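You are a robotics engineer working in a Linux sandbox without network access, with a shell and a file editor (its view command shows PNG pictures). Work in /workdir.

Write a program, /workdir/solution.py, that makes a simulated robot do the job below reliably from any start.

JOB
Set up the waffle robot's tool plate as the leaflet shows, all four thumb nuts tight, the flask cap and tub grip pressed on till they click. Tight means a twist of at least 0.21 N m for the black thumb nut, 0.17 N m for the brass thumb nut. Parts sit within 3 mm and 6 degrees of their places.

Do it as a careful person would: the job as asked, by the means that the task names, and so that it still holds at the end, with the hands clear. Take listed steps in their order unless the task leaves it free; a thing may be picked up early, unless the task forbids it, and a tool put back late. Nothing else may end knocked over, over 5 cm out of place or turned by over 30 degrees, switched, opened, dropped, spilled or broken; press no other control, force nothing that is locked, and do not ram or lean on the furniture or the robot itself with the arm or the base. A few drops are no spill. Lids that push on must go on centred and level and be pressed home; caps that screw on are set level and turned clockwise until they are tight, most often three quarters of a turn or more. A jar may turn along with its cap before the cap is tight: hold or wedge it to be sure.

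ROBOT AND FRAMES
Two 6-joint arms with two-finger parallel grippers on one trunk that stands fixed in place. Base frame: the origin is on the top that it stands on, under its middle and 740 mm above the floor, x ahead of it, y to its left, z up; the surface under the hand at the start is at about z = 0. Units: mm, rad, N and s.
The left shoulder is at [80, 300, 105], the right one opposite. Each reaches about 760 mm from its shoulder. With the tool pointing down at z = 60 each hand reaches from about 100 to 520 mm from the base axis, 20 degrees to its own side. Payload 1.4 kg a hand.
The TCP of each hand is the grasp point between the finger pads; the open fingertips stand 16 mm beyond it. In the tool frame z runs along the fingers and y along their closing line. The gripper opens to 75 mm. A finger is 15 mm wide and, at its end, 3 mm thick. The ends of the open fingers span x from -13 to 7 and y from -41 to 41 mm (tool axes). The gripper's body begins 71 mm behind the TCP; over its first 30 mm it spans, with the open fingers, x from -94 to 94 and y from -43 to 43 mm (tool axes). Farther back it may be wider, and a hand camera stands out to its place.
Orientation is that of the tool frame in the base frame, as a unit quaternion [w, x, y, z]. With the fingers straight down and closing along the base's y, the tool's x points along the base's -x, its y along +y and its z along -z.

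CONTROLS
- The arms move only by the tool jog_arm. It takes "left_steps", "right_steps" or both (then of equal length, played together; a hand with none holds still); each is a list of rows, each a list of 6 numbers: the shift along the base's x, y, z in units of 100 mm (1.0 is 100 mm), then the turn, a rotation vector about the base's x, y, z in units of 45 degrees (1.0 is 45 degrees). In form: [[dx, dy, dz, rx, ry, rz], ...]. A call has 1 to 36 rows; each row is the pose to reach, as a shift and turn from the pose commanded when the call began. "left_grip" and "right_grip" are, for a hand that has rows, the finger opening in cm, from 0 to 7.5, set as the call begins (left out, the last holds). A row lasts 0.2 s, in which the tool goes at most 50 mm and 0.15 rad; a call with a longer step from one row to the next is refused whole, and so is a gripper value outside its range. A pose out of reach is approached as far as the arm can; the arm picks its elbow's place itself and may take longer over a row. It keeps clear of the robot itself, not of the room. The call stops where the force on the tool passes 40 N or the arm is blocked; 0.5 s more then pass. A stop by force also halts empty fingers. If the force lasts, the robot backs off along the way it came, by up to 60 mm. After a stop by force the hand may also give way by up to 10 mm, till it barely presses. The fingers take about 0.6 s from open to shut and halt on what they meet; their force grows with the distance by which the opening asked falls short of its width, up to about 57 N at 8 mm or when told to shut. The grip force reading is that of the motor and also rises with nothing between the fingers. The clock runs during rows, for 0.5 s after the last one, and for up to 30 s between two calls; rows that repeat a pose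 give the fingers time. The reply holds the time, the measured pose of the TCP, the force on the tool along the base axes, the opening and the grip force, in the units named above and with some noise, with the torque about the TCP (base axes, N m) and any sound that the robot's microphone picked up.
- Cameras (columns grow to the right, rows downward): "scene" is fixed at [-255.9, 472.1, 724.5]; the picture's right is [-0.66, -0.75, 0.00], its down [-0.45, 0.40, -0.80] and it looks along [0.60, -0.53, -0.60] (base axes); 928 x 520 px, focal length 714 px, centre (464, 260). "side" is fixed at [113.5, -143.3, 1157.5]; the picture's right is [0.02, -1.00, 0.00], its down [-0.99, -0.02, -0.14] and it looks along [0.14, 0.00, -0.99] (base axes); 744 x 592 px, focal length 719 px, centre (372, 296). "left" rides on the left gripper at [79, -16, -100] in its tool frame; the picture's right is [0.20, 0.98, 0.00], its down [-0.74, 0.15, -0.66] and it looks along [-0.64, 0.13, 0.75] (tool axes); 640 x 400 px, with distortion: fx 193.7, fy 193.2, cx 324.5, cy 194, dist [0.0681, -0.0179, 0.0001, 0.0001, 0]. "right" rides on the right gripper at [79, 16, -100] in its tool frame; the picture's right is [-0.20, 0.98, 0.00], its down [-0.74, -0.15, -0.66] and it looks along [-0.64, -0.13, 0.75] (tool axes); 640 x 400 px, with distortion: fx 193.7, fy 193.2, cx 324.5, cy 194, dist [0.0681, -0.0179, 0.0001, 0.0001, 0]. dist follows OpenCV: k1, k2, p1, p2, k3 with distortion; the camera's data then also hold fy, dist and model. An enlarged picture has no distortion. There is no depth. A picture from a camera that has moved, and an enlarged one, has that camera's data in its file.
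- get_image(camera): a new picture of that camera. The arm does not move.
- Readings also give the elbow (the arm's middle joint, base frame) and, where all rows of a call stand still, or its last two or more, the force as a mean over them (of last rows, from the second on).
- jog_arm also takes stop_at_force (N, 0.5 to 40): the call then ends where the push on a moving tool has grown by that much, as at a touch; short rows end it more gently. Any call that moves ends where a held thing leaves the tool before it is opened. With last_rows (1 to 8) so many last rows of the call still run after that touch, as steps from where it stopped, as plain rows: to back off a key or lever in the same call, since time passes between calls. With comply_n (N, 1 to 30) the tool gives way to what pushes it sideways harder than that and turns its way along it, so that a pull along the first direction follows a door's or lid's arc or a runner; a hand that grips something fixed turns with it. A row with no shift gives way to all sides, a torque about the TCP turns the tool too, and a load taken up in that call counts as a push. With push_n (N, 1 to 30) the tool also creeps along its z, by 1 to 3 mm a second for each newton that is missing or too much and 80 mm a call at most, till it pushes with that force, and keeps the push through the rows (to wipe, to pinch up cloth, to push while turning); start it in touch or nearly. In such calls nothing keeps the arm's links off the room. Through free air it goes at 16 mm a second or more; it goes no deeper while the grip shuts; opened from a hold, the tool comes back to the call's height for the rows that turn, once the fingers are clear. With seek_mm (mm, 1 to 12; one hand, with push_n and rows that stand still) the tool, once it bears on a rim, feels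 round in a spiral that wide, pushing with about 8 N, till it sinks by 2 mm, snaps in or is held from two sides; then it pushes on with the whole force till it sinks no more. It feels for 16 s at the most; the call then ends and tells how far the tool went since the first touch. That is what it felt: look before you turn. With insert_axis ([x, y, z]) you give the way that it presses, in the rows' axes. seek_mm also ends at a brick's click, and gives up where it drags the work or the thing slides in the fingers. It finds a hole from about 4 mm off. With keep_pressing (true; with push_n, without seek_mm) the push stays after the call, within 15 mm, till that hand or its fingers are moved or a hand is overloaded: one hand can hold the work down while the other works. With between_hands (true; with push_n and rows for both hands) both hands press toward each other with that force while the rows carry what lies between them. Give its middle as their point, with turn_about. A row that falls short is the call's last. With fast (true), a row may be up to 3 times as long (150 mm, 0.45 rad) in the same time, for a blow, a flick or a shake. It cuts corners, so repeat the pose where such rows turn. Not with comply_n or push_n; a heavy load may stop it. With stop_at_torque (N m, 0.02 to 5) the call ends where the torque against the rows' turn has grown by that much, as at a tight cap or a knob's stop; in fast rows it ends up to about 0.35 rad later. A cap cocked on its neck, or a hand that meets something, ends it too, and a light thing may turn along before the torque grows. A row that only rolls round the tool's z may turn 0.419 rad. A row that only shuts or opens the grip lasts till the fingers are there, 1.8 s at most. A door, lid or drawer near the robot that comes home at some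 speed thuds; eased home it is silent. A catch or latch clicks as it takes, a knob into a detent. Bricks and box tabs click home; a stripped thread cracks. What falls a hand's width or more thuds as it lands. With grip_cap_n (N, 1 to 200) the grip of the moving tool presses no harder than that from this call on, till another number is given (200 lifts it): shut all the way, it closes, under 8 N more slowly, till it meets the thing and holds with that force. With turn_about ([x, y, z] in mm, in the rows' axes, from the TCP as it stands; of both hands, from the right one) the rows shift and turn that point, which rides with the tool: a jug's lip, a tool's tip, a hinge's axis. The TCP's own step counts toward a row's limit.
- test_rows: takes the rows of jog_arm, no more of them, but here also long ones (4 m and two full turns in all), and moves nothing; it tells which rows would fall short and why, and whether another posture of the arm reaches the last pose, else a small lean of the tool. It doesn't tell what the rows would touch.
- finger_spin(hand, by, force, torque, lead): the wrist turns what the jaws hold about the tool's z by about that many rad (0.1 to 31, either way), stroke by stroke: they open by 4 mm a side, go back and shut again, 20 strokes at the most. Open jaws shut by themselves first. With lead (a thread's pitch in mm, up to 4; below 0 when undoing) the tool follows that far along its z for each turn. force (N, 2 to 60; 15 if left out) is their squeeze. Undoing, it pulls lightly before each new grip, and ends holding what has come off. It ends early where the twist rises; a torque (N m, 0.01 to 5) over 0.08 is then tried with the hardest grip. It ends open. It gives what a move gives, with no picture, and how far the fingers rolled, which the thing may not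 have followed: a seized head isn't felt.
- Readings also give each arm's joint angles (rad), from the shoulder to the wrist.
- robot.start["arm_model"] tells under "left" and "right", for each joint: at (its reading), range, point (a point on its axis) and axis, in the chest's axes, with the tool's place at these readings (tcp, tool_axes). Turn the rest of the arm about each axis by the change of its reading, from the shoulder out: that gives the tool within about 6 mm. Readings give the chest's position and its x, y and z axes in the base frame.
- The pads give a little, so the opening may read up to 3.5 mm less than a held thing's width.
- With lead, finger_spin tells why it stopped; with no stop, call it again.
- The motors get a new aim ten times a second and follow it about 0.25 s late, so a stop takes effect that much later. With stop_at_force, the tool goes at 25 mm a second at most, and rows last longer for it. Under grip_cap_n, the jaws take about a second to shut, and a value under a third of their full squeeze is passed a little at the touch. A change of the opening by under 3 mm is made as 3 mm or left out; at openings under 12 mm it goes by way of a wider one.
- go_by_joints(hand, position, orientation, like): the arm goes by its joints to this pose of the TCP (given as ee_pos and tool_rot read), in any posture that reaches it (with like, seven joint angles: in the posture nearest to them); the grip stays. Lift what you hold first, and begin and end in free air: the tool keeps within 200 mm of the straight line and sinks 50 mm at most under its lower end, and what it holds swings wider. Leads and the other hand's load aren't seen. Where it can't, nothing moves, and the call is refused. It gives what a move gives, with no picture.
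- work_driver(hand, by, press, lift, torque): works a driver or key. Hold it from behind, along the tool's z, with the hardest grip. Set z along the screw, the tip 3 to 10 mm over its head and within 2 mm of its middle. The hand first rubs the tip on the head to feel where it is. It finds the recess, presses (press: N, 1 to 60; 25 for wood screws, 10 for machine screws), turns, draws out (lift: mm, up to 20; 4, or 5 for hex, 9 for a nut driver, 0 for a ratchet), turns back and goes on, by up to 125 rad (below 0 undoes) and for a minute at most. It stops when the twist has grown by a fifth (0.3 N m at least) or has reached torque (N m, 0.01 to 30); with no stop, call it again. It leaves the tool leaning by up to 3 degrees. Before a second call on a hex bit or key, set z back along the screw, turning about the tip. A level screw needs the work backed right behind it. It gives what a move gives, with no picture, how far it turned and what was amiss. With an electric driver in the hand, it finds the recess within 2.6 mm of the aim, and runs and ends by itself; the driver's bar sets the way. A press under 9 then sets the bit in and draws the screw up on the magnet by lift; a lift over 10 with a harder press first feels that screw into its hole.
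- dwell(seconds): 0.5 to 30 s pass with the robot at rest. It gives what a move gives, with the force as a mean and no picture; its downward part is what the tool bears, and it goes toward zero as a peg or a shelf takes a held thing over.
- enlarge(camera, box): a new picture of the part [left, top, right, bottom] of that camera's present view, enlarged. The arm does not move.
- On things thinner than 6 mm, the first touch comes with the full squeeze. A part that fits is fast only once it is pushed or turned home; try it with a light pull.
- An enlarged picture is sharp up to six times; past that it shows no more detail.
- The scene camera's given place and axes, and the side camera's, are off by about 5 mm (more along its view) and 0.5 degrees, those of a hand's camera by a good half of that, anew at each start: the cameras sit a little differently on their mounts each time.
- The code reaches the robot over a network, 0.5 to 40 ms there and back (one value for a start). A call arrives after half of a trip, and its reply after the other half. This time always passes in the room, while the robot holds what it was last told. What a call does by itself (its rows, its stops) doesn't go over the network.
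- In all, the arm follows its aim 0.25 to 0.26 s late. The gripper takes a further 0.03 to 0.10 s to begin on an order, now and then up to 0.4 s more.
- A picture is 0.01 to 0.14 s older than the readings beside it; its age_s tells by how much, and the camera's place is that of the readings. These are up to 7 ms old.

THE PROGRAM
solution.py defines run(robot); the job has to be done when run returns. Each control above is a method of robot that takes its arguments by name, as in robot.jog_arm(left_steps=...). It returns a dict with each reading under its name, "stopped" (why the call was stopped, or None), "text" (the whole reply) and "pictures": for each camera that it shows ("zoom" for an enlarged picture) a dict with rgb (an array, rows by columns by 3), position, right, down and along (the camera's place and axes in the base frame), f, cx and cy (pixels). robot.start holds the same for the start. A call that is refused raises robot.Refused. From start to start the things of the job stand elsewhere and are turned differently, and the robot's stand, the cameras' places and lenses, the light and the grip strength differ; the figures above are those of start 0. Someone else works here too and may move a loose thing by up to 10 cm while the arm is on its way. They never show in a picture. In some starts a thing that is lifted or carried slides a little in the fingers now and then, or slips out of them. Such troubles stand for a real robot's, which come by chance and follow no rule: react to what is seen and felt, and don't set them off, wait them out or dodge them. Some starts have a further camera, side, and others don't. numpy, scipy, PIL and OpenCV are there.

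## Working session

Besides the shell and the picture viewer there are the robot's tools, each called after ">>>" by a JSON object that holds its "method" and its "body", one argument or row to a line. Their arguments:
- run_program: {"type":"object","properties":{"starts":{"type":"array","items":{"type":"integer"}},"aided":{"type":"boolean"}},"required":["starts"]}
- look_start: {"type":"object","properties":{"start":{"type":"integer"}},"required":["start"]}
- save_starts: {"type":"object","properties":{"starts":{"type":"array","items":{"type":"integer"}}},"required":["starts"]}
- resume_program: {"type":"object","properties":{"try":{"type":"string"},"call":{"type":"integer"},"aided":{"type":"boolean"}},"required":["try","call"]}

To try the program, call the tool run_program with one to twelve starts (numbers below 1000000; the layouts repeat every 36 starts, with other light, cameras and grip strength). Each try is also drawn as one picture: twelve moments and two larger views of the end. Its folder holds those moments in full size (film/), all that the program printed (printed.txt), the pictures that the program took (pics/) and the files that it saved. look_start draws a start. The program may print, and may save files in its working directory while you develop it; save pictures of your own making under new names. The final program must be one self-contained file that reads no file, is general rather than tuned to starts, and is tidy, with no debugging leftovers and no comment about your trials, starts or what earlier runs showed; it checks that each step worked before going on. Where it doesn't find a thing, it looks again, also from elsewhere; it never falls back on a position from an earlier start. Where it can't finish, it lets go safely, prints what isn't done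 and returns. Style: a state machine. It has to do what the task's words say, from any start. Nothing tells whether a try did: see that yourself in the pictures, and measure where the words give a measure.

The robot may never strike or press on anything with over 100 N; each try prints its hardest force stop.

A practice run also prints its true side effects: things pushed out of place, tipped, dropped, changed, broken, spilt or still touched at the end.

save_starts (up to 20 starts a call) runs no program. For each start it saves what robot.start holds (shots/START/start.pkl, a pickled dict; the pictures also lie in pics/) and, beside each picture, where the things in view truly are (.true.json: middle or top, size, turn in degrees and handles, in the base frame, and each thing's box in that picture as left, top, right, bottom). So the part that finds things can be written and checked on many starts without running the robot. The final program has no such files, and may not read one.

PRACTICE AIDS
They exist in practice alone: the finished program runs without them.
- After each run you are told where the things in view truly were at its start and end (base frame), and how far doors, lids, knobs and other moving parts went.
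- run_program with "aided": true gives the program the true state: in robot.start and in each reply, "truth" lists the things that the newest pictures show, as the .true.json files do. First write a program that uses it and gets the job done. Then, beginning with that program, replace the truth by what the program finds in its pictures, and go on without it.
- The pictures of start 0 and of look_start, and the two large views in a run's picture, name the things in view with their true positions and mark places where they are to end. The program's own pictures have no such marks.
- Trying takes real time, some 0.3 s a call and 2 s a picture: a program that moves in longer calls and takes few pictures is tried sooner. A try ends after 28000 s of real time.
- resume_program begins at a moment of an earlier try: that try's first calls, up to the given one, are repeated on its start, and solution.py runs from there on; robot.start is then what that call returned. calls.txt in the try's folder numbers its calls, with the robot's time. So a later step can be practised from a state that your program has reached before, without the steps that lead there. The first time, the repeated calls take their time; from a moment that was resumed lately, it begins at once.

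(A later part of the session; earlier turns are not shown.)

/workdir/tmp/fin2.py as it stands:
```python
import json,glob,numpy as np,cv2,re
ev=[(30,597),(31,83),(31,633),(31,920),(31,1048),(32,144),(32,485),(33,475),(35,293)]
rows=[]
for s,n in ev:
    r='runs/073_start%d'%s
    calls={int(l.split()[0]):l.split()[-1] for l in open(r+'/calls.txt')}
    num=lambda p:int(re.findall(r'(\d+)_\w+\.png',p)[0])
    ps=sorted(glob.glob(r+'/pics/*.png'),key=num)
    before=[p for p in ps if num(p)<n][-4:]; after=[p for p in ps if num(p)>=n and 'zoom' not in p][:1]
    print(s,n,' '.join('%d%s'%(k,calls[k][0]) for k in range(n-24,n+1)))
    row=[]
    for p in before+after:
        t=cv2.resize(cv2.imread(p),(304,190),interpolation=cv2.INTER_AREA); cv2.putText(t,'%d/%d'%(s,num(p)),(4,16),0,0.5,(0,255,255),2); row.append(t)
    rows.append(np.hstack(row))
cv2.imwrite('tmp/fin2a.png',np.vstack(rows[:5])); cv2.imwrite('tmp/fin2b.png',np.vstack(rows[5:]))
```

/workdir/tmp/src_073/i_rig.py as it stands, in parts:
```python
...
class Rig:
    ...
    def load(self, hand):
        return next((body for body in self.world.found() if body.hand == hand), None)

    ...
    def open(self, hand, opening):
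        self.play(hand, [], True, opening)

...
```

View /workdir/tmp/fin2a.png

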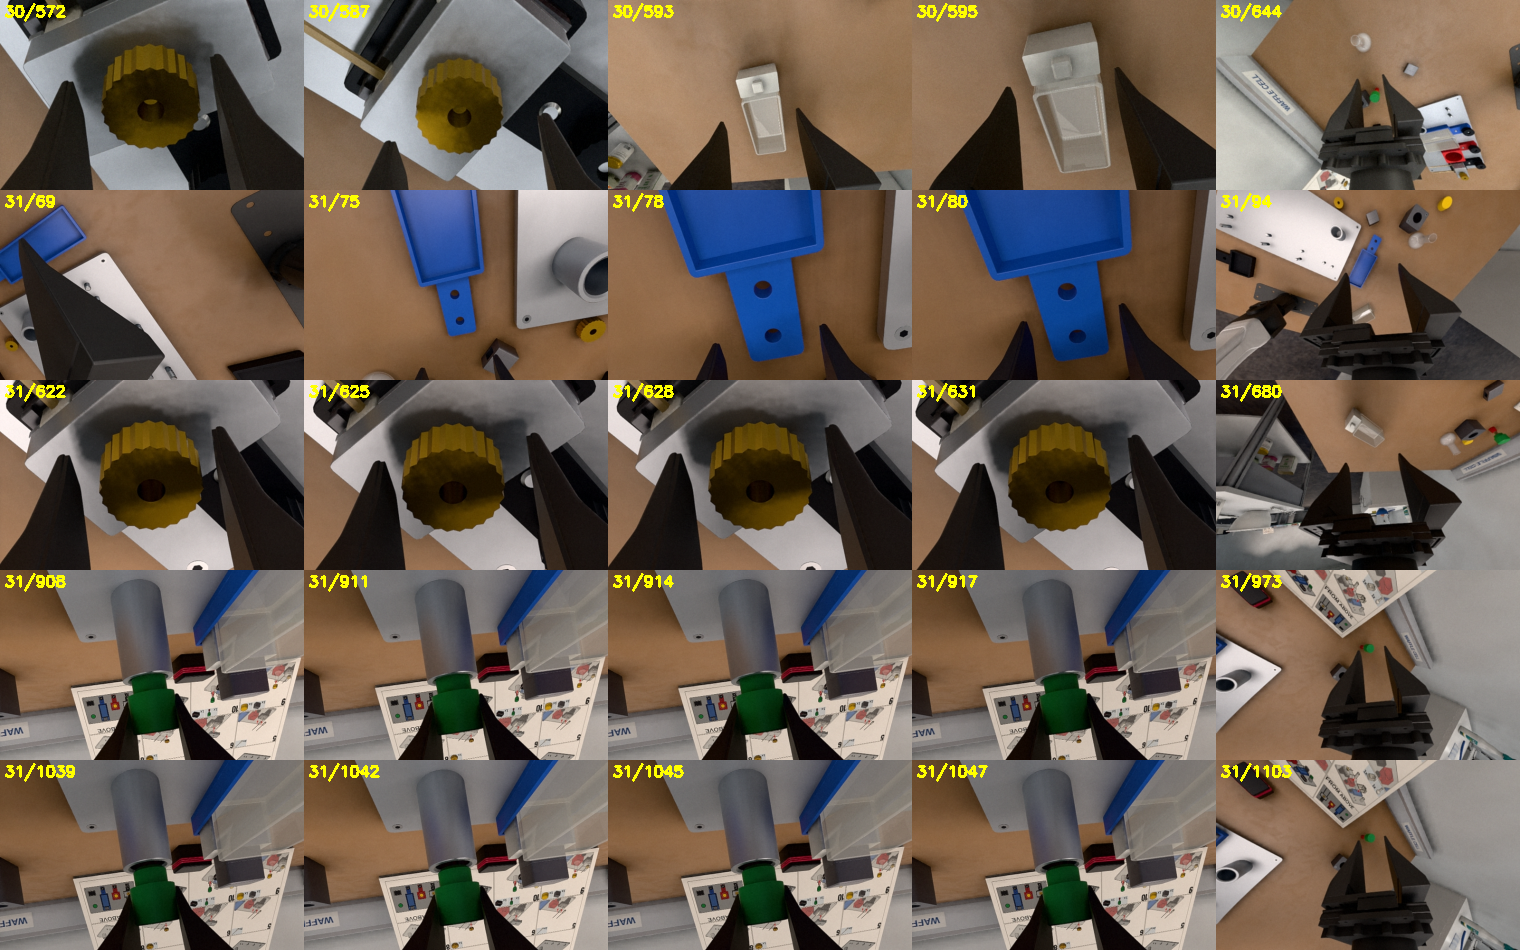

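View /workdir/tmp/fin2b.png

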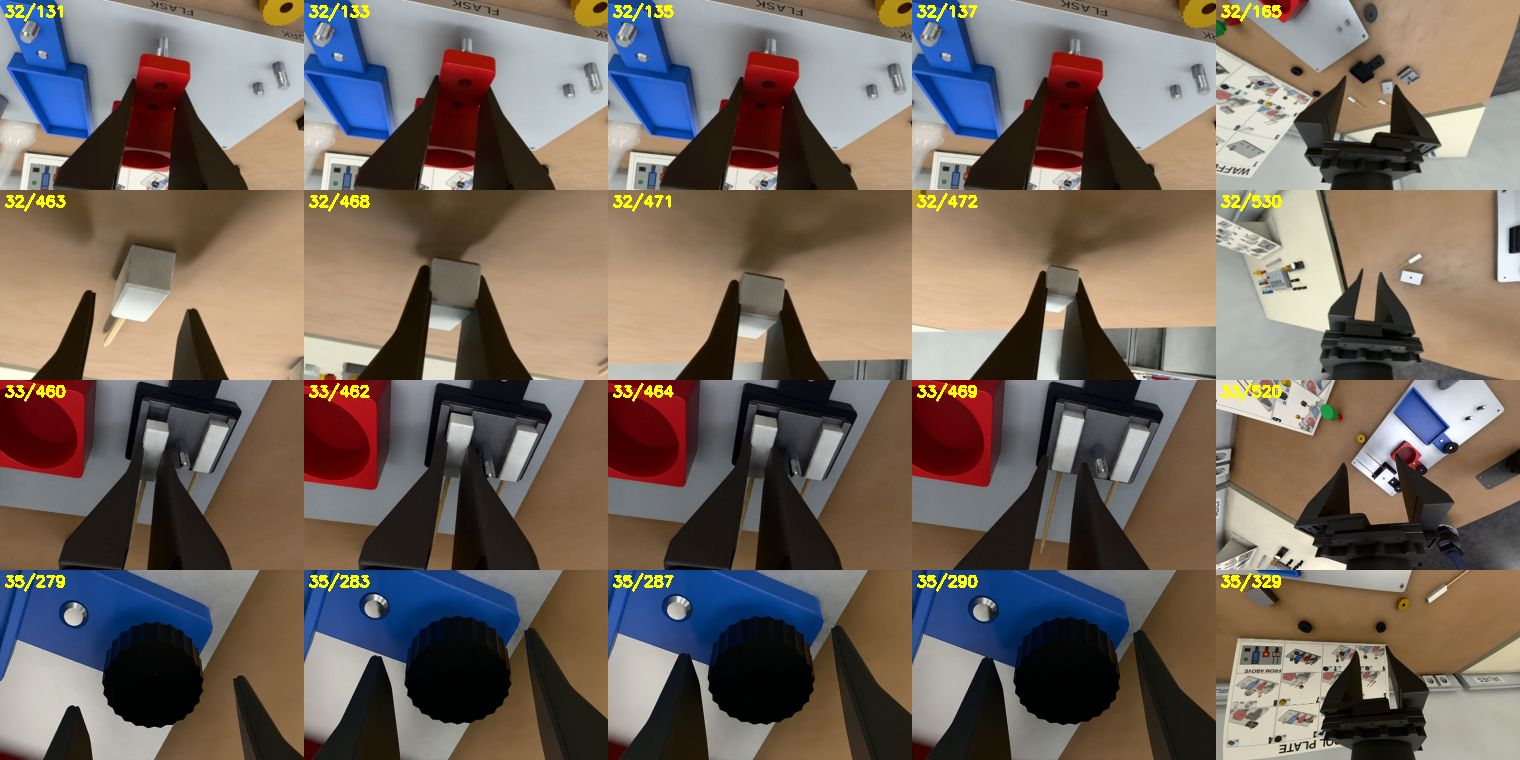

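```bash
cd /workdir; sed -i 's/^ev=.*/ev=[(30,644),(31,94),(31,680),(31,973),(31,1103),(32,165),(32,530),(33,520),(35,329)]/; /print(s,n/d' tmp/fin2.py; python3 tmp/fin2.py; sed -n '/    def carry/,/    def press/p' src/j_job.py; grep -n "brush" src/e_parts.py | cut -c1-160
```

```text
    def carry(self):
        travel = self.step.travel if self.move.final else 0
        self.rig.travel(self.hand, self.placing_pose(travel + 5), 8)
        self.world.loosen(self.body, spread(0.15, 0.15, 0.3, 0.3))
        if not self.inspect(self.target()):
            self.world.loosen(self.body, np.r_[4, 0.5, 4, 2 * DEG, 12 * DEG, 2 * DEG])
            if not self.inspect(margin=30):
                return self.put_back
        if not self.can_place():
            return self.put_back
        self.hover = travel + 2
        return self.align if self.move.final else self.set_down

    def set_down(self):
        self.rig.glide(self.hand, self.placing_pose(4))
        self.rig.glide(self.hand, self.placing_pose(-0.5), 2, touching=True)
        return self.release

    def put_back(self):
        """Sets the part down in a safe place, feeling for the touch, as it may hang any way."""
        rig, world, hand, body = self.rig, self.world, self.hand, self.body
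        refuge, self.refuges = self.refuges[0], self.refuges[::-1]
        sunk = world.floor(refuge[:3, 3]) - lowest(body.kind.shape, refuge @ body.local)
        tool = shift(z=max(sunk, 0)) @ refuge
        body.sway = 90 * DEG
        above = 10 + max(world.floor(tool[:3, 3]) - apply(tool, swung(body))[:, 2].min(), 0)
        rig.travel(hand, tool, above)
        for height in np.linspace(above, 0, int(above / 8) + 2)[1:]:
            rig.descend(hand, tool, height, touching=True)
            if (world.tool(hand) - tool)[2, 3] > height + 8:
                body.fell = True
                break
        self.move.final = False
        return self.release

    def align(self):
        """Holds the part just over its seat, by sight, unless something keeps it from getting there."""
        self.probes += 1
        if self.probes > MOST_PROBES or not self.can_place():
            return self.put_back
        for again in range(3):
            self.rig.glide(self.hand, self.placing_pose(self.hover), touching=self.hover < self.step.travel)
            if again and self.height() > self.hover + 4:
                return self.put_back
            self.inspect(self.target())
            error = twist_between(self.world.pose(self.body), self.target())
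            if norm(error[:2]) < 0.8 and norm(error[3:]) < DEG:
                break
        return self.insert

    def insert(self):
        """Lowers the part. If it stands on a rim, the next try goes a little to one side."""
        rig, hand, step = self.rig, self.hand, self.step
        radius, angle = 0.45 * np.sqrt(max(self.probes - 2, 0)), 2.4 * self.probes
        aside = shift(radius * np.cos(angle), radius * np.sin(angle))
        end, seated = step.bearing - 2, step.bearing + (0.9 + 0.1 * self.probes if step.lead else 2)
        rig.clicked = False
        if step.heel:
            poses = [aside @ self.heeling_pose(*each) for each in HEEL_FIRST]
            rig.trace(hand, poses, 1.5, 0.03, touching=True)
        for height in np.r_[np.arange(self.hover - 7, end + 3, -6), end]:
            rig.glide(hand, aside @ self.placing_pose(height), 3, touching=True)
            if step.clicks and rig.clicked:
                break
            if self.height() > (max(height + 2.8, seated) if height > end else seated):
                self.world.jostle(self.goal()[:3, 3])
                self.hover = min(self.height() + 3.5, step.travel + 2)
                return self.align
        self.world.jostle(self.goal()[:3, 3])
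        return self.press if step.clicks else self.release

    def press(self):
150:    Kind('brush', brush_shape(), 'green', (30, 30, 48, 72),
193:    yield Step('oil brush', 'brush', 'plate', (*TUBE, 16), 48)
```

View /workdir/tmp/fin2a.png

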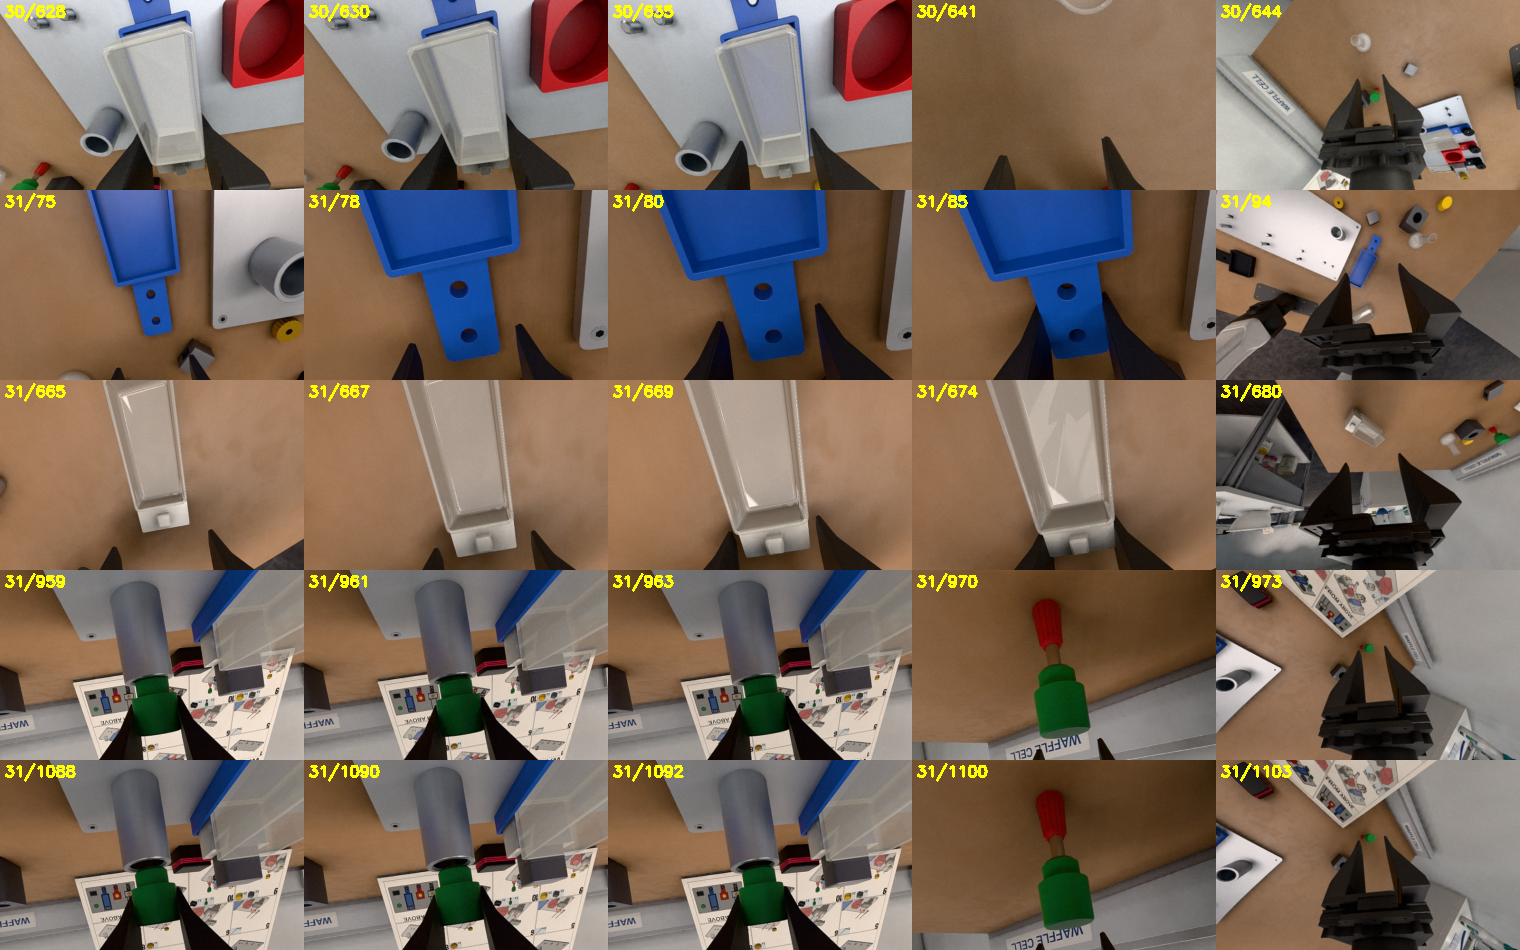

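View /workdir/tmp/fin2b.png

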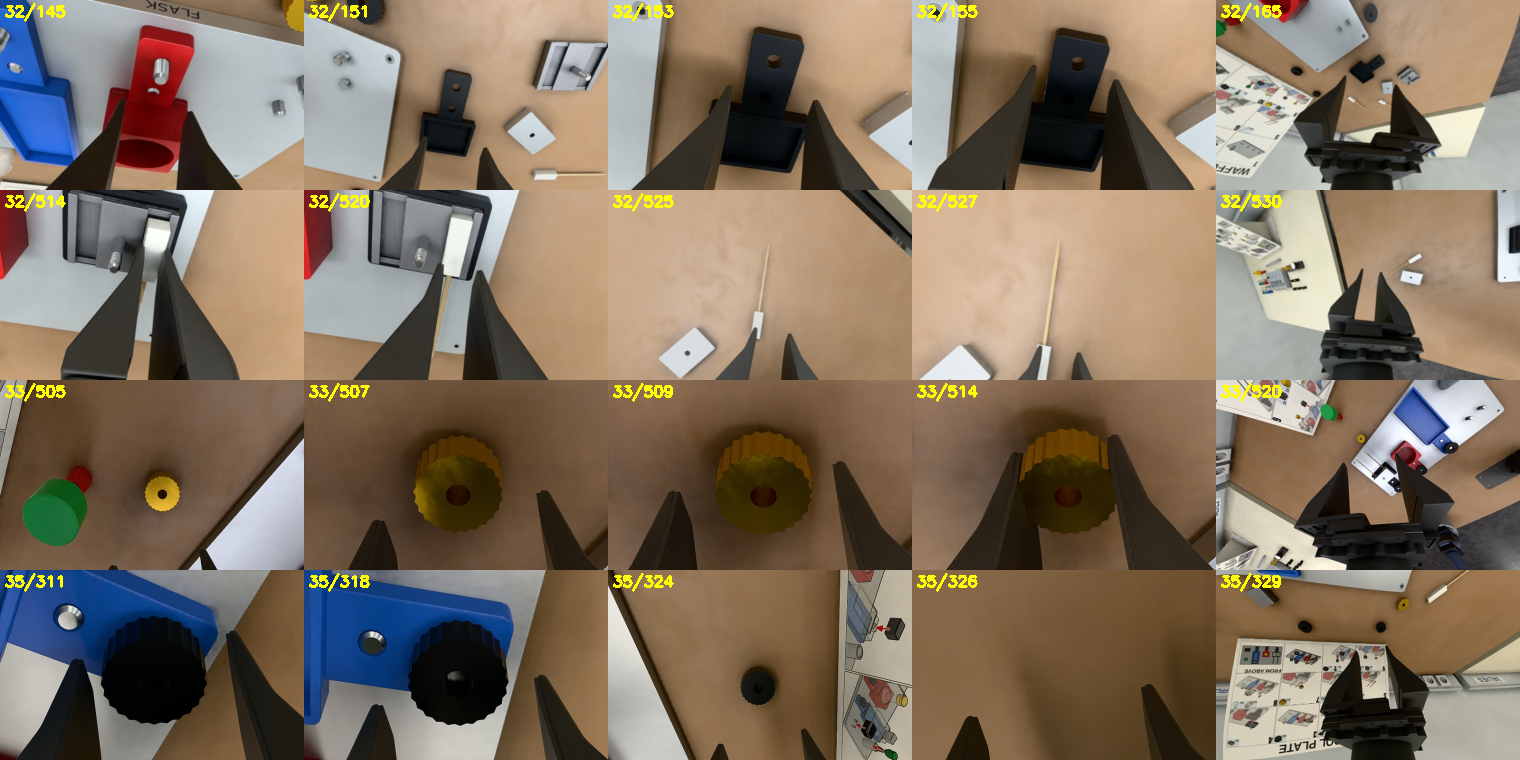

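```bash
cd /workdir; cat > tmp/fin3.py <<'E'
import json,glob,numpy as np,cv2,re
r='runs/073_start31'
num=lambda p:int(re.findall(r'(\d+)_\w+\.png',p)[0])
ps=[p for p in sorted(glob.glob(r+'/pics/*zoom.png'),key=num) if num(p)>=845]
for p in ps:
    d=json.load(open(p[:-3]+'json')); print(num(p),np.round(d['position']).astype(int).tolist(),end='; ')
sel=[p for p in ps if num(p)<880][-7:]+[p for p in ps if 1005<num(p)<1030][:3]+[p for p in ps if 1108<num(p)<1165][:15]
T=[]
for p in sel:
    t=cv2.resize(cv2.imread(p),(304,190),interpolation=cv2.INTER_AREA); cv2.putText(t,str(num(p)),(4,16),0,0.5,(0,255,255),2); T.append(t)
while len(T)%5: T.append(T[0]*0)
cv2.imwrite('tmp/fin3.png',np.vstack([np.hstack(T[i:i+5]) for i in range(0,len(T),5)]))
E
python3 tmp/fin3.py; echo; sed -n '/^def brush_shape/,/^$/p' src/e_parts.py; sed -n 148,154p src/e_parts.py; grep -n "TUBE" src/*.py | cut -c1-170; sed -n '/def can_place/,/^$/p' src/j_job.py
```

```text
849 [104, -42, 48]; 854 [185, 28, 200]; 856 [182, 27, 149]; 858 [182, 27, 127]; 864 [181, 28, 126]; 866 [305, -136, 237]; 868 [306, -137, 227]; 876 [305, -135, 239]; 882 [523, -471, 96]; 884 [523, -472, 77]; 889 [521, -473, 71]; 891 [232, -394, 144]; 893 [235, -397, 134]; 895 [234, -396, 134]; 905 [234, -393, 92]; 908 [234, -393, 93]; 911 [234, -393, 92]; 914 [235, -394, 92]; 917 [234, -394, 93]; 920 [234, -393, 93]; 923 [234, -393, 93]; 926 [235, -393, 94]; 929 [235, -394, 93]; 932 [235, -392, 94]; 934 [235, -392, 94]; 936 [235, -393, 94]; 939 [235, -394, 93]; 942 [235, -393, 95]; 944 [235, -393, 95]; 946 [235, -393, 95]; 951 [236, -392, 93]; 953 [235, -393, 82]; 956 [235, -394, 82]; 959 [234, -393, 84]; 961 [235, -393, 85]; 963 [235, -393, 84]; 970 [525, -472, 93]; 974 [540, -417, 339]; 975 [540, -417, 339]; 979 [419, -413, 225];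 980 [419, -413, 225]; 986 [522, -468, 97]; 988 [521, -470, 77]; 993 [520, -470, 71]; 995 [233, -394, 144]; 997 [235, -396, 132]; 999 [235, -396, 133]; 1001 [234, -395, 134]; 1012 [235, -394, 92]; 1015 [235, -394, 93]; 1018 [235, -394, 93]; 1021 [236, -394, 93]; 1023 [236, -394, 93]; 1025 [235, -394, 93]; 1028 [236, -394, 95]; 1030 [236, -394, 95]; 1032 [236, -394, 95]; 1035 [236, -394, 96]; 1037 [235, -395, 96]; 1039 [235, -395, 96]; 1042 [235, -394, 96]; 1045 [235, -393, 95]; 1047 [235, -393, 95]; 1049 [235, -394, 95]; 1052 [235, -394, 94]; 1055 [235, -393, 95]; 1057 [235, -392, 95]; 1059 [236, -392, 95]; 1062 [235, -394, 95]; 1064 [235, -394, 95]; 1066 [235, -394, 95]; 1069 [235, -393, 94]; 1071 [236, -393, 95]; 1073 [235, -394, 96]; 1076 [235, -395, 97]; 1078 [236, -395, 97]; 1081 [236, -394, 97]; 1083 [236, -394, 97]; 1085 [235, -393, 96]; 1088 [236, -393, 98]; 1090 [236, -394, 97]; 1092 [236, -394, 96]; 1100 [524, -470, 93]; 1104 [538, -416, 339]; 1105 [538, -416, 338]; 1109 [420, -412, 226]; 1110 [420, -412, 226]; 1116 [539, -451, 96]; 1118 [538, -452, 76]; 1123 [539, -452, 74]; 1125 [235, -395, 145]; 1127 [236, -395, 135]; 1137 [235, -394, 93]; 1140 [235, -394, 93]; 1143 [235, -394, 94]; 1145 [235, -394, 94]; 1147 [235, -394, 94]; 1152 [236, -392, 107]; 1158 [553, -208, 153]; 1160 [554, -208, 130]; 1166 [553, -209, 125]; 1168 [282, -295, 160]; 1171 [281, -294, 148]; 1173 [280, -295, 149]; 1179 [278, -293, 161]; 1184 [206, 15, 246]; 1185 [206, 15, 246]; 1190 [174, -263, 284]; 1191 [174, -263, 284]; 1192 [174, -263, 284]; 1193 [174, -263, 284]; 1194 [174, -263, 284]; 1195 [174, -263, 284]; 1199 [183, -304, 285]; 1200 [183, -304, 285]; 1201 [183, -304, 285]; 1202 [183, -304, 285]; 
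    Kind('cap', cap_shape(), 'yellow', (29, 29, 0, 18),
         (Pinch((0, 0, 10), X, 29, 7), Pinch((0, 0, 7), X, 29, 5, 3)), folds=0, play=1.3, tumbles=OVER),
    Kind('brush', brush_shape(), 'green', (30, 30, 48, 72),
         (Pinch((0, 0, 61), X, 30, 9), Pinch((0, 0, 56), X, 30, 6, 3)), folds=0, tumbles=((X, 88), (X, 180))),
    Kind('pull', pull_shape(), 'corded', (51, 37, 0, 32),
         (Pinch((0, 0, 18), Y, 37, 11), Pinch((0, 0, 18), X, 51, 11), Pinch((0, 0, 24), Y, 37, 9, 3),
          Pinch((0, 0, 24), X, 51, 9, 3), Pinch((0, 0, 16), Z, 31.5, 9, 1)),
src/c_shapes.py:178:TUBE, PULL_PINS = (130.0, 45.0), (130.0, -55.0)
src/c_shapes.py:192:    shape.rod(*TUBE, 32, PLATE_TOP, 64)
src/e_parts.py:193:    yield Step('oil brush', 'brush', 'plate', (*TUBE, 16), 48)
    def can_place(self):
        """Whether the part can still be set down, as it now sits between the fingers."""
        tool, terrain = self.placing_pose(0), terrain_of(self.world)
        return (self.world.solve(self.hand, tool)[1] > 0
                and terrain.gap(terrain.bare, tool, np.r_[BODY_POINTS, fingers_at(self.move.width + 3)]) > -1)
```

View /workdir/tmp/fin3.png

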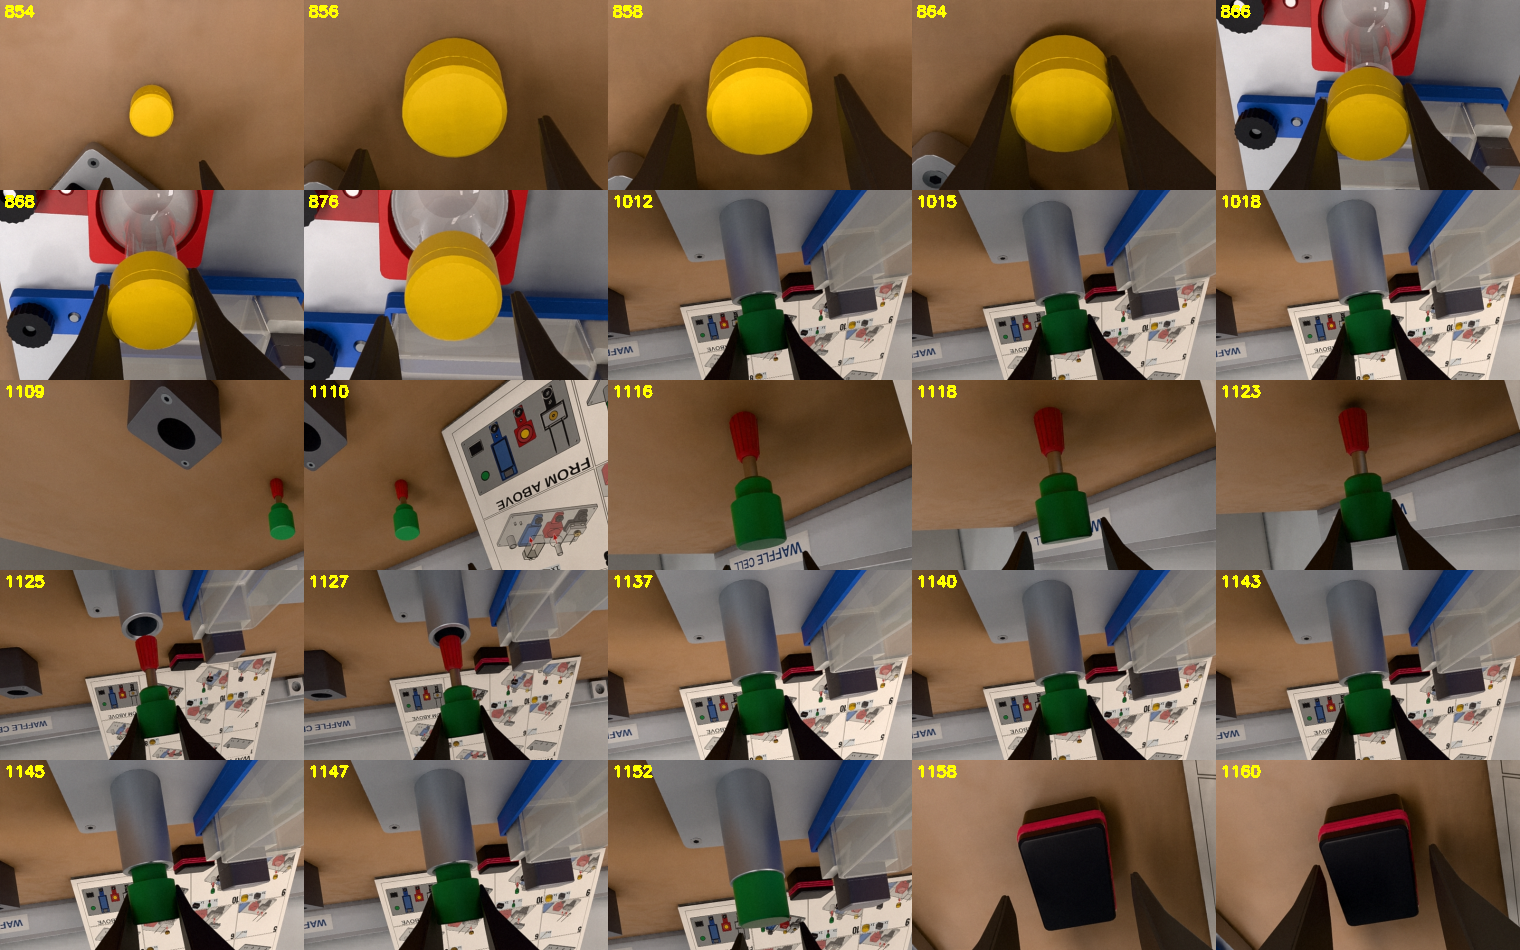

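```bash
cd /workdir; for s in 30 31 32 33 34 35 36029 51234 77777 90219; do cmp -s solution.py runs/073_start$s/solution.py && echo -n "same "; done; echo; grep -n -i -E "debug|trial|truth|todo|layout|start [0-9]|earlier|pickle|np\.load|imread|imwrite|sleep" solution.py; awk 'length>110' solution.py | wc -l; grep -c "" solution.py
```

```text
same same same same same same same same same same 
0
3099
```

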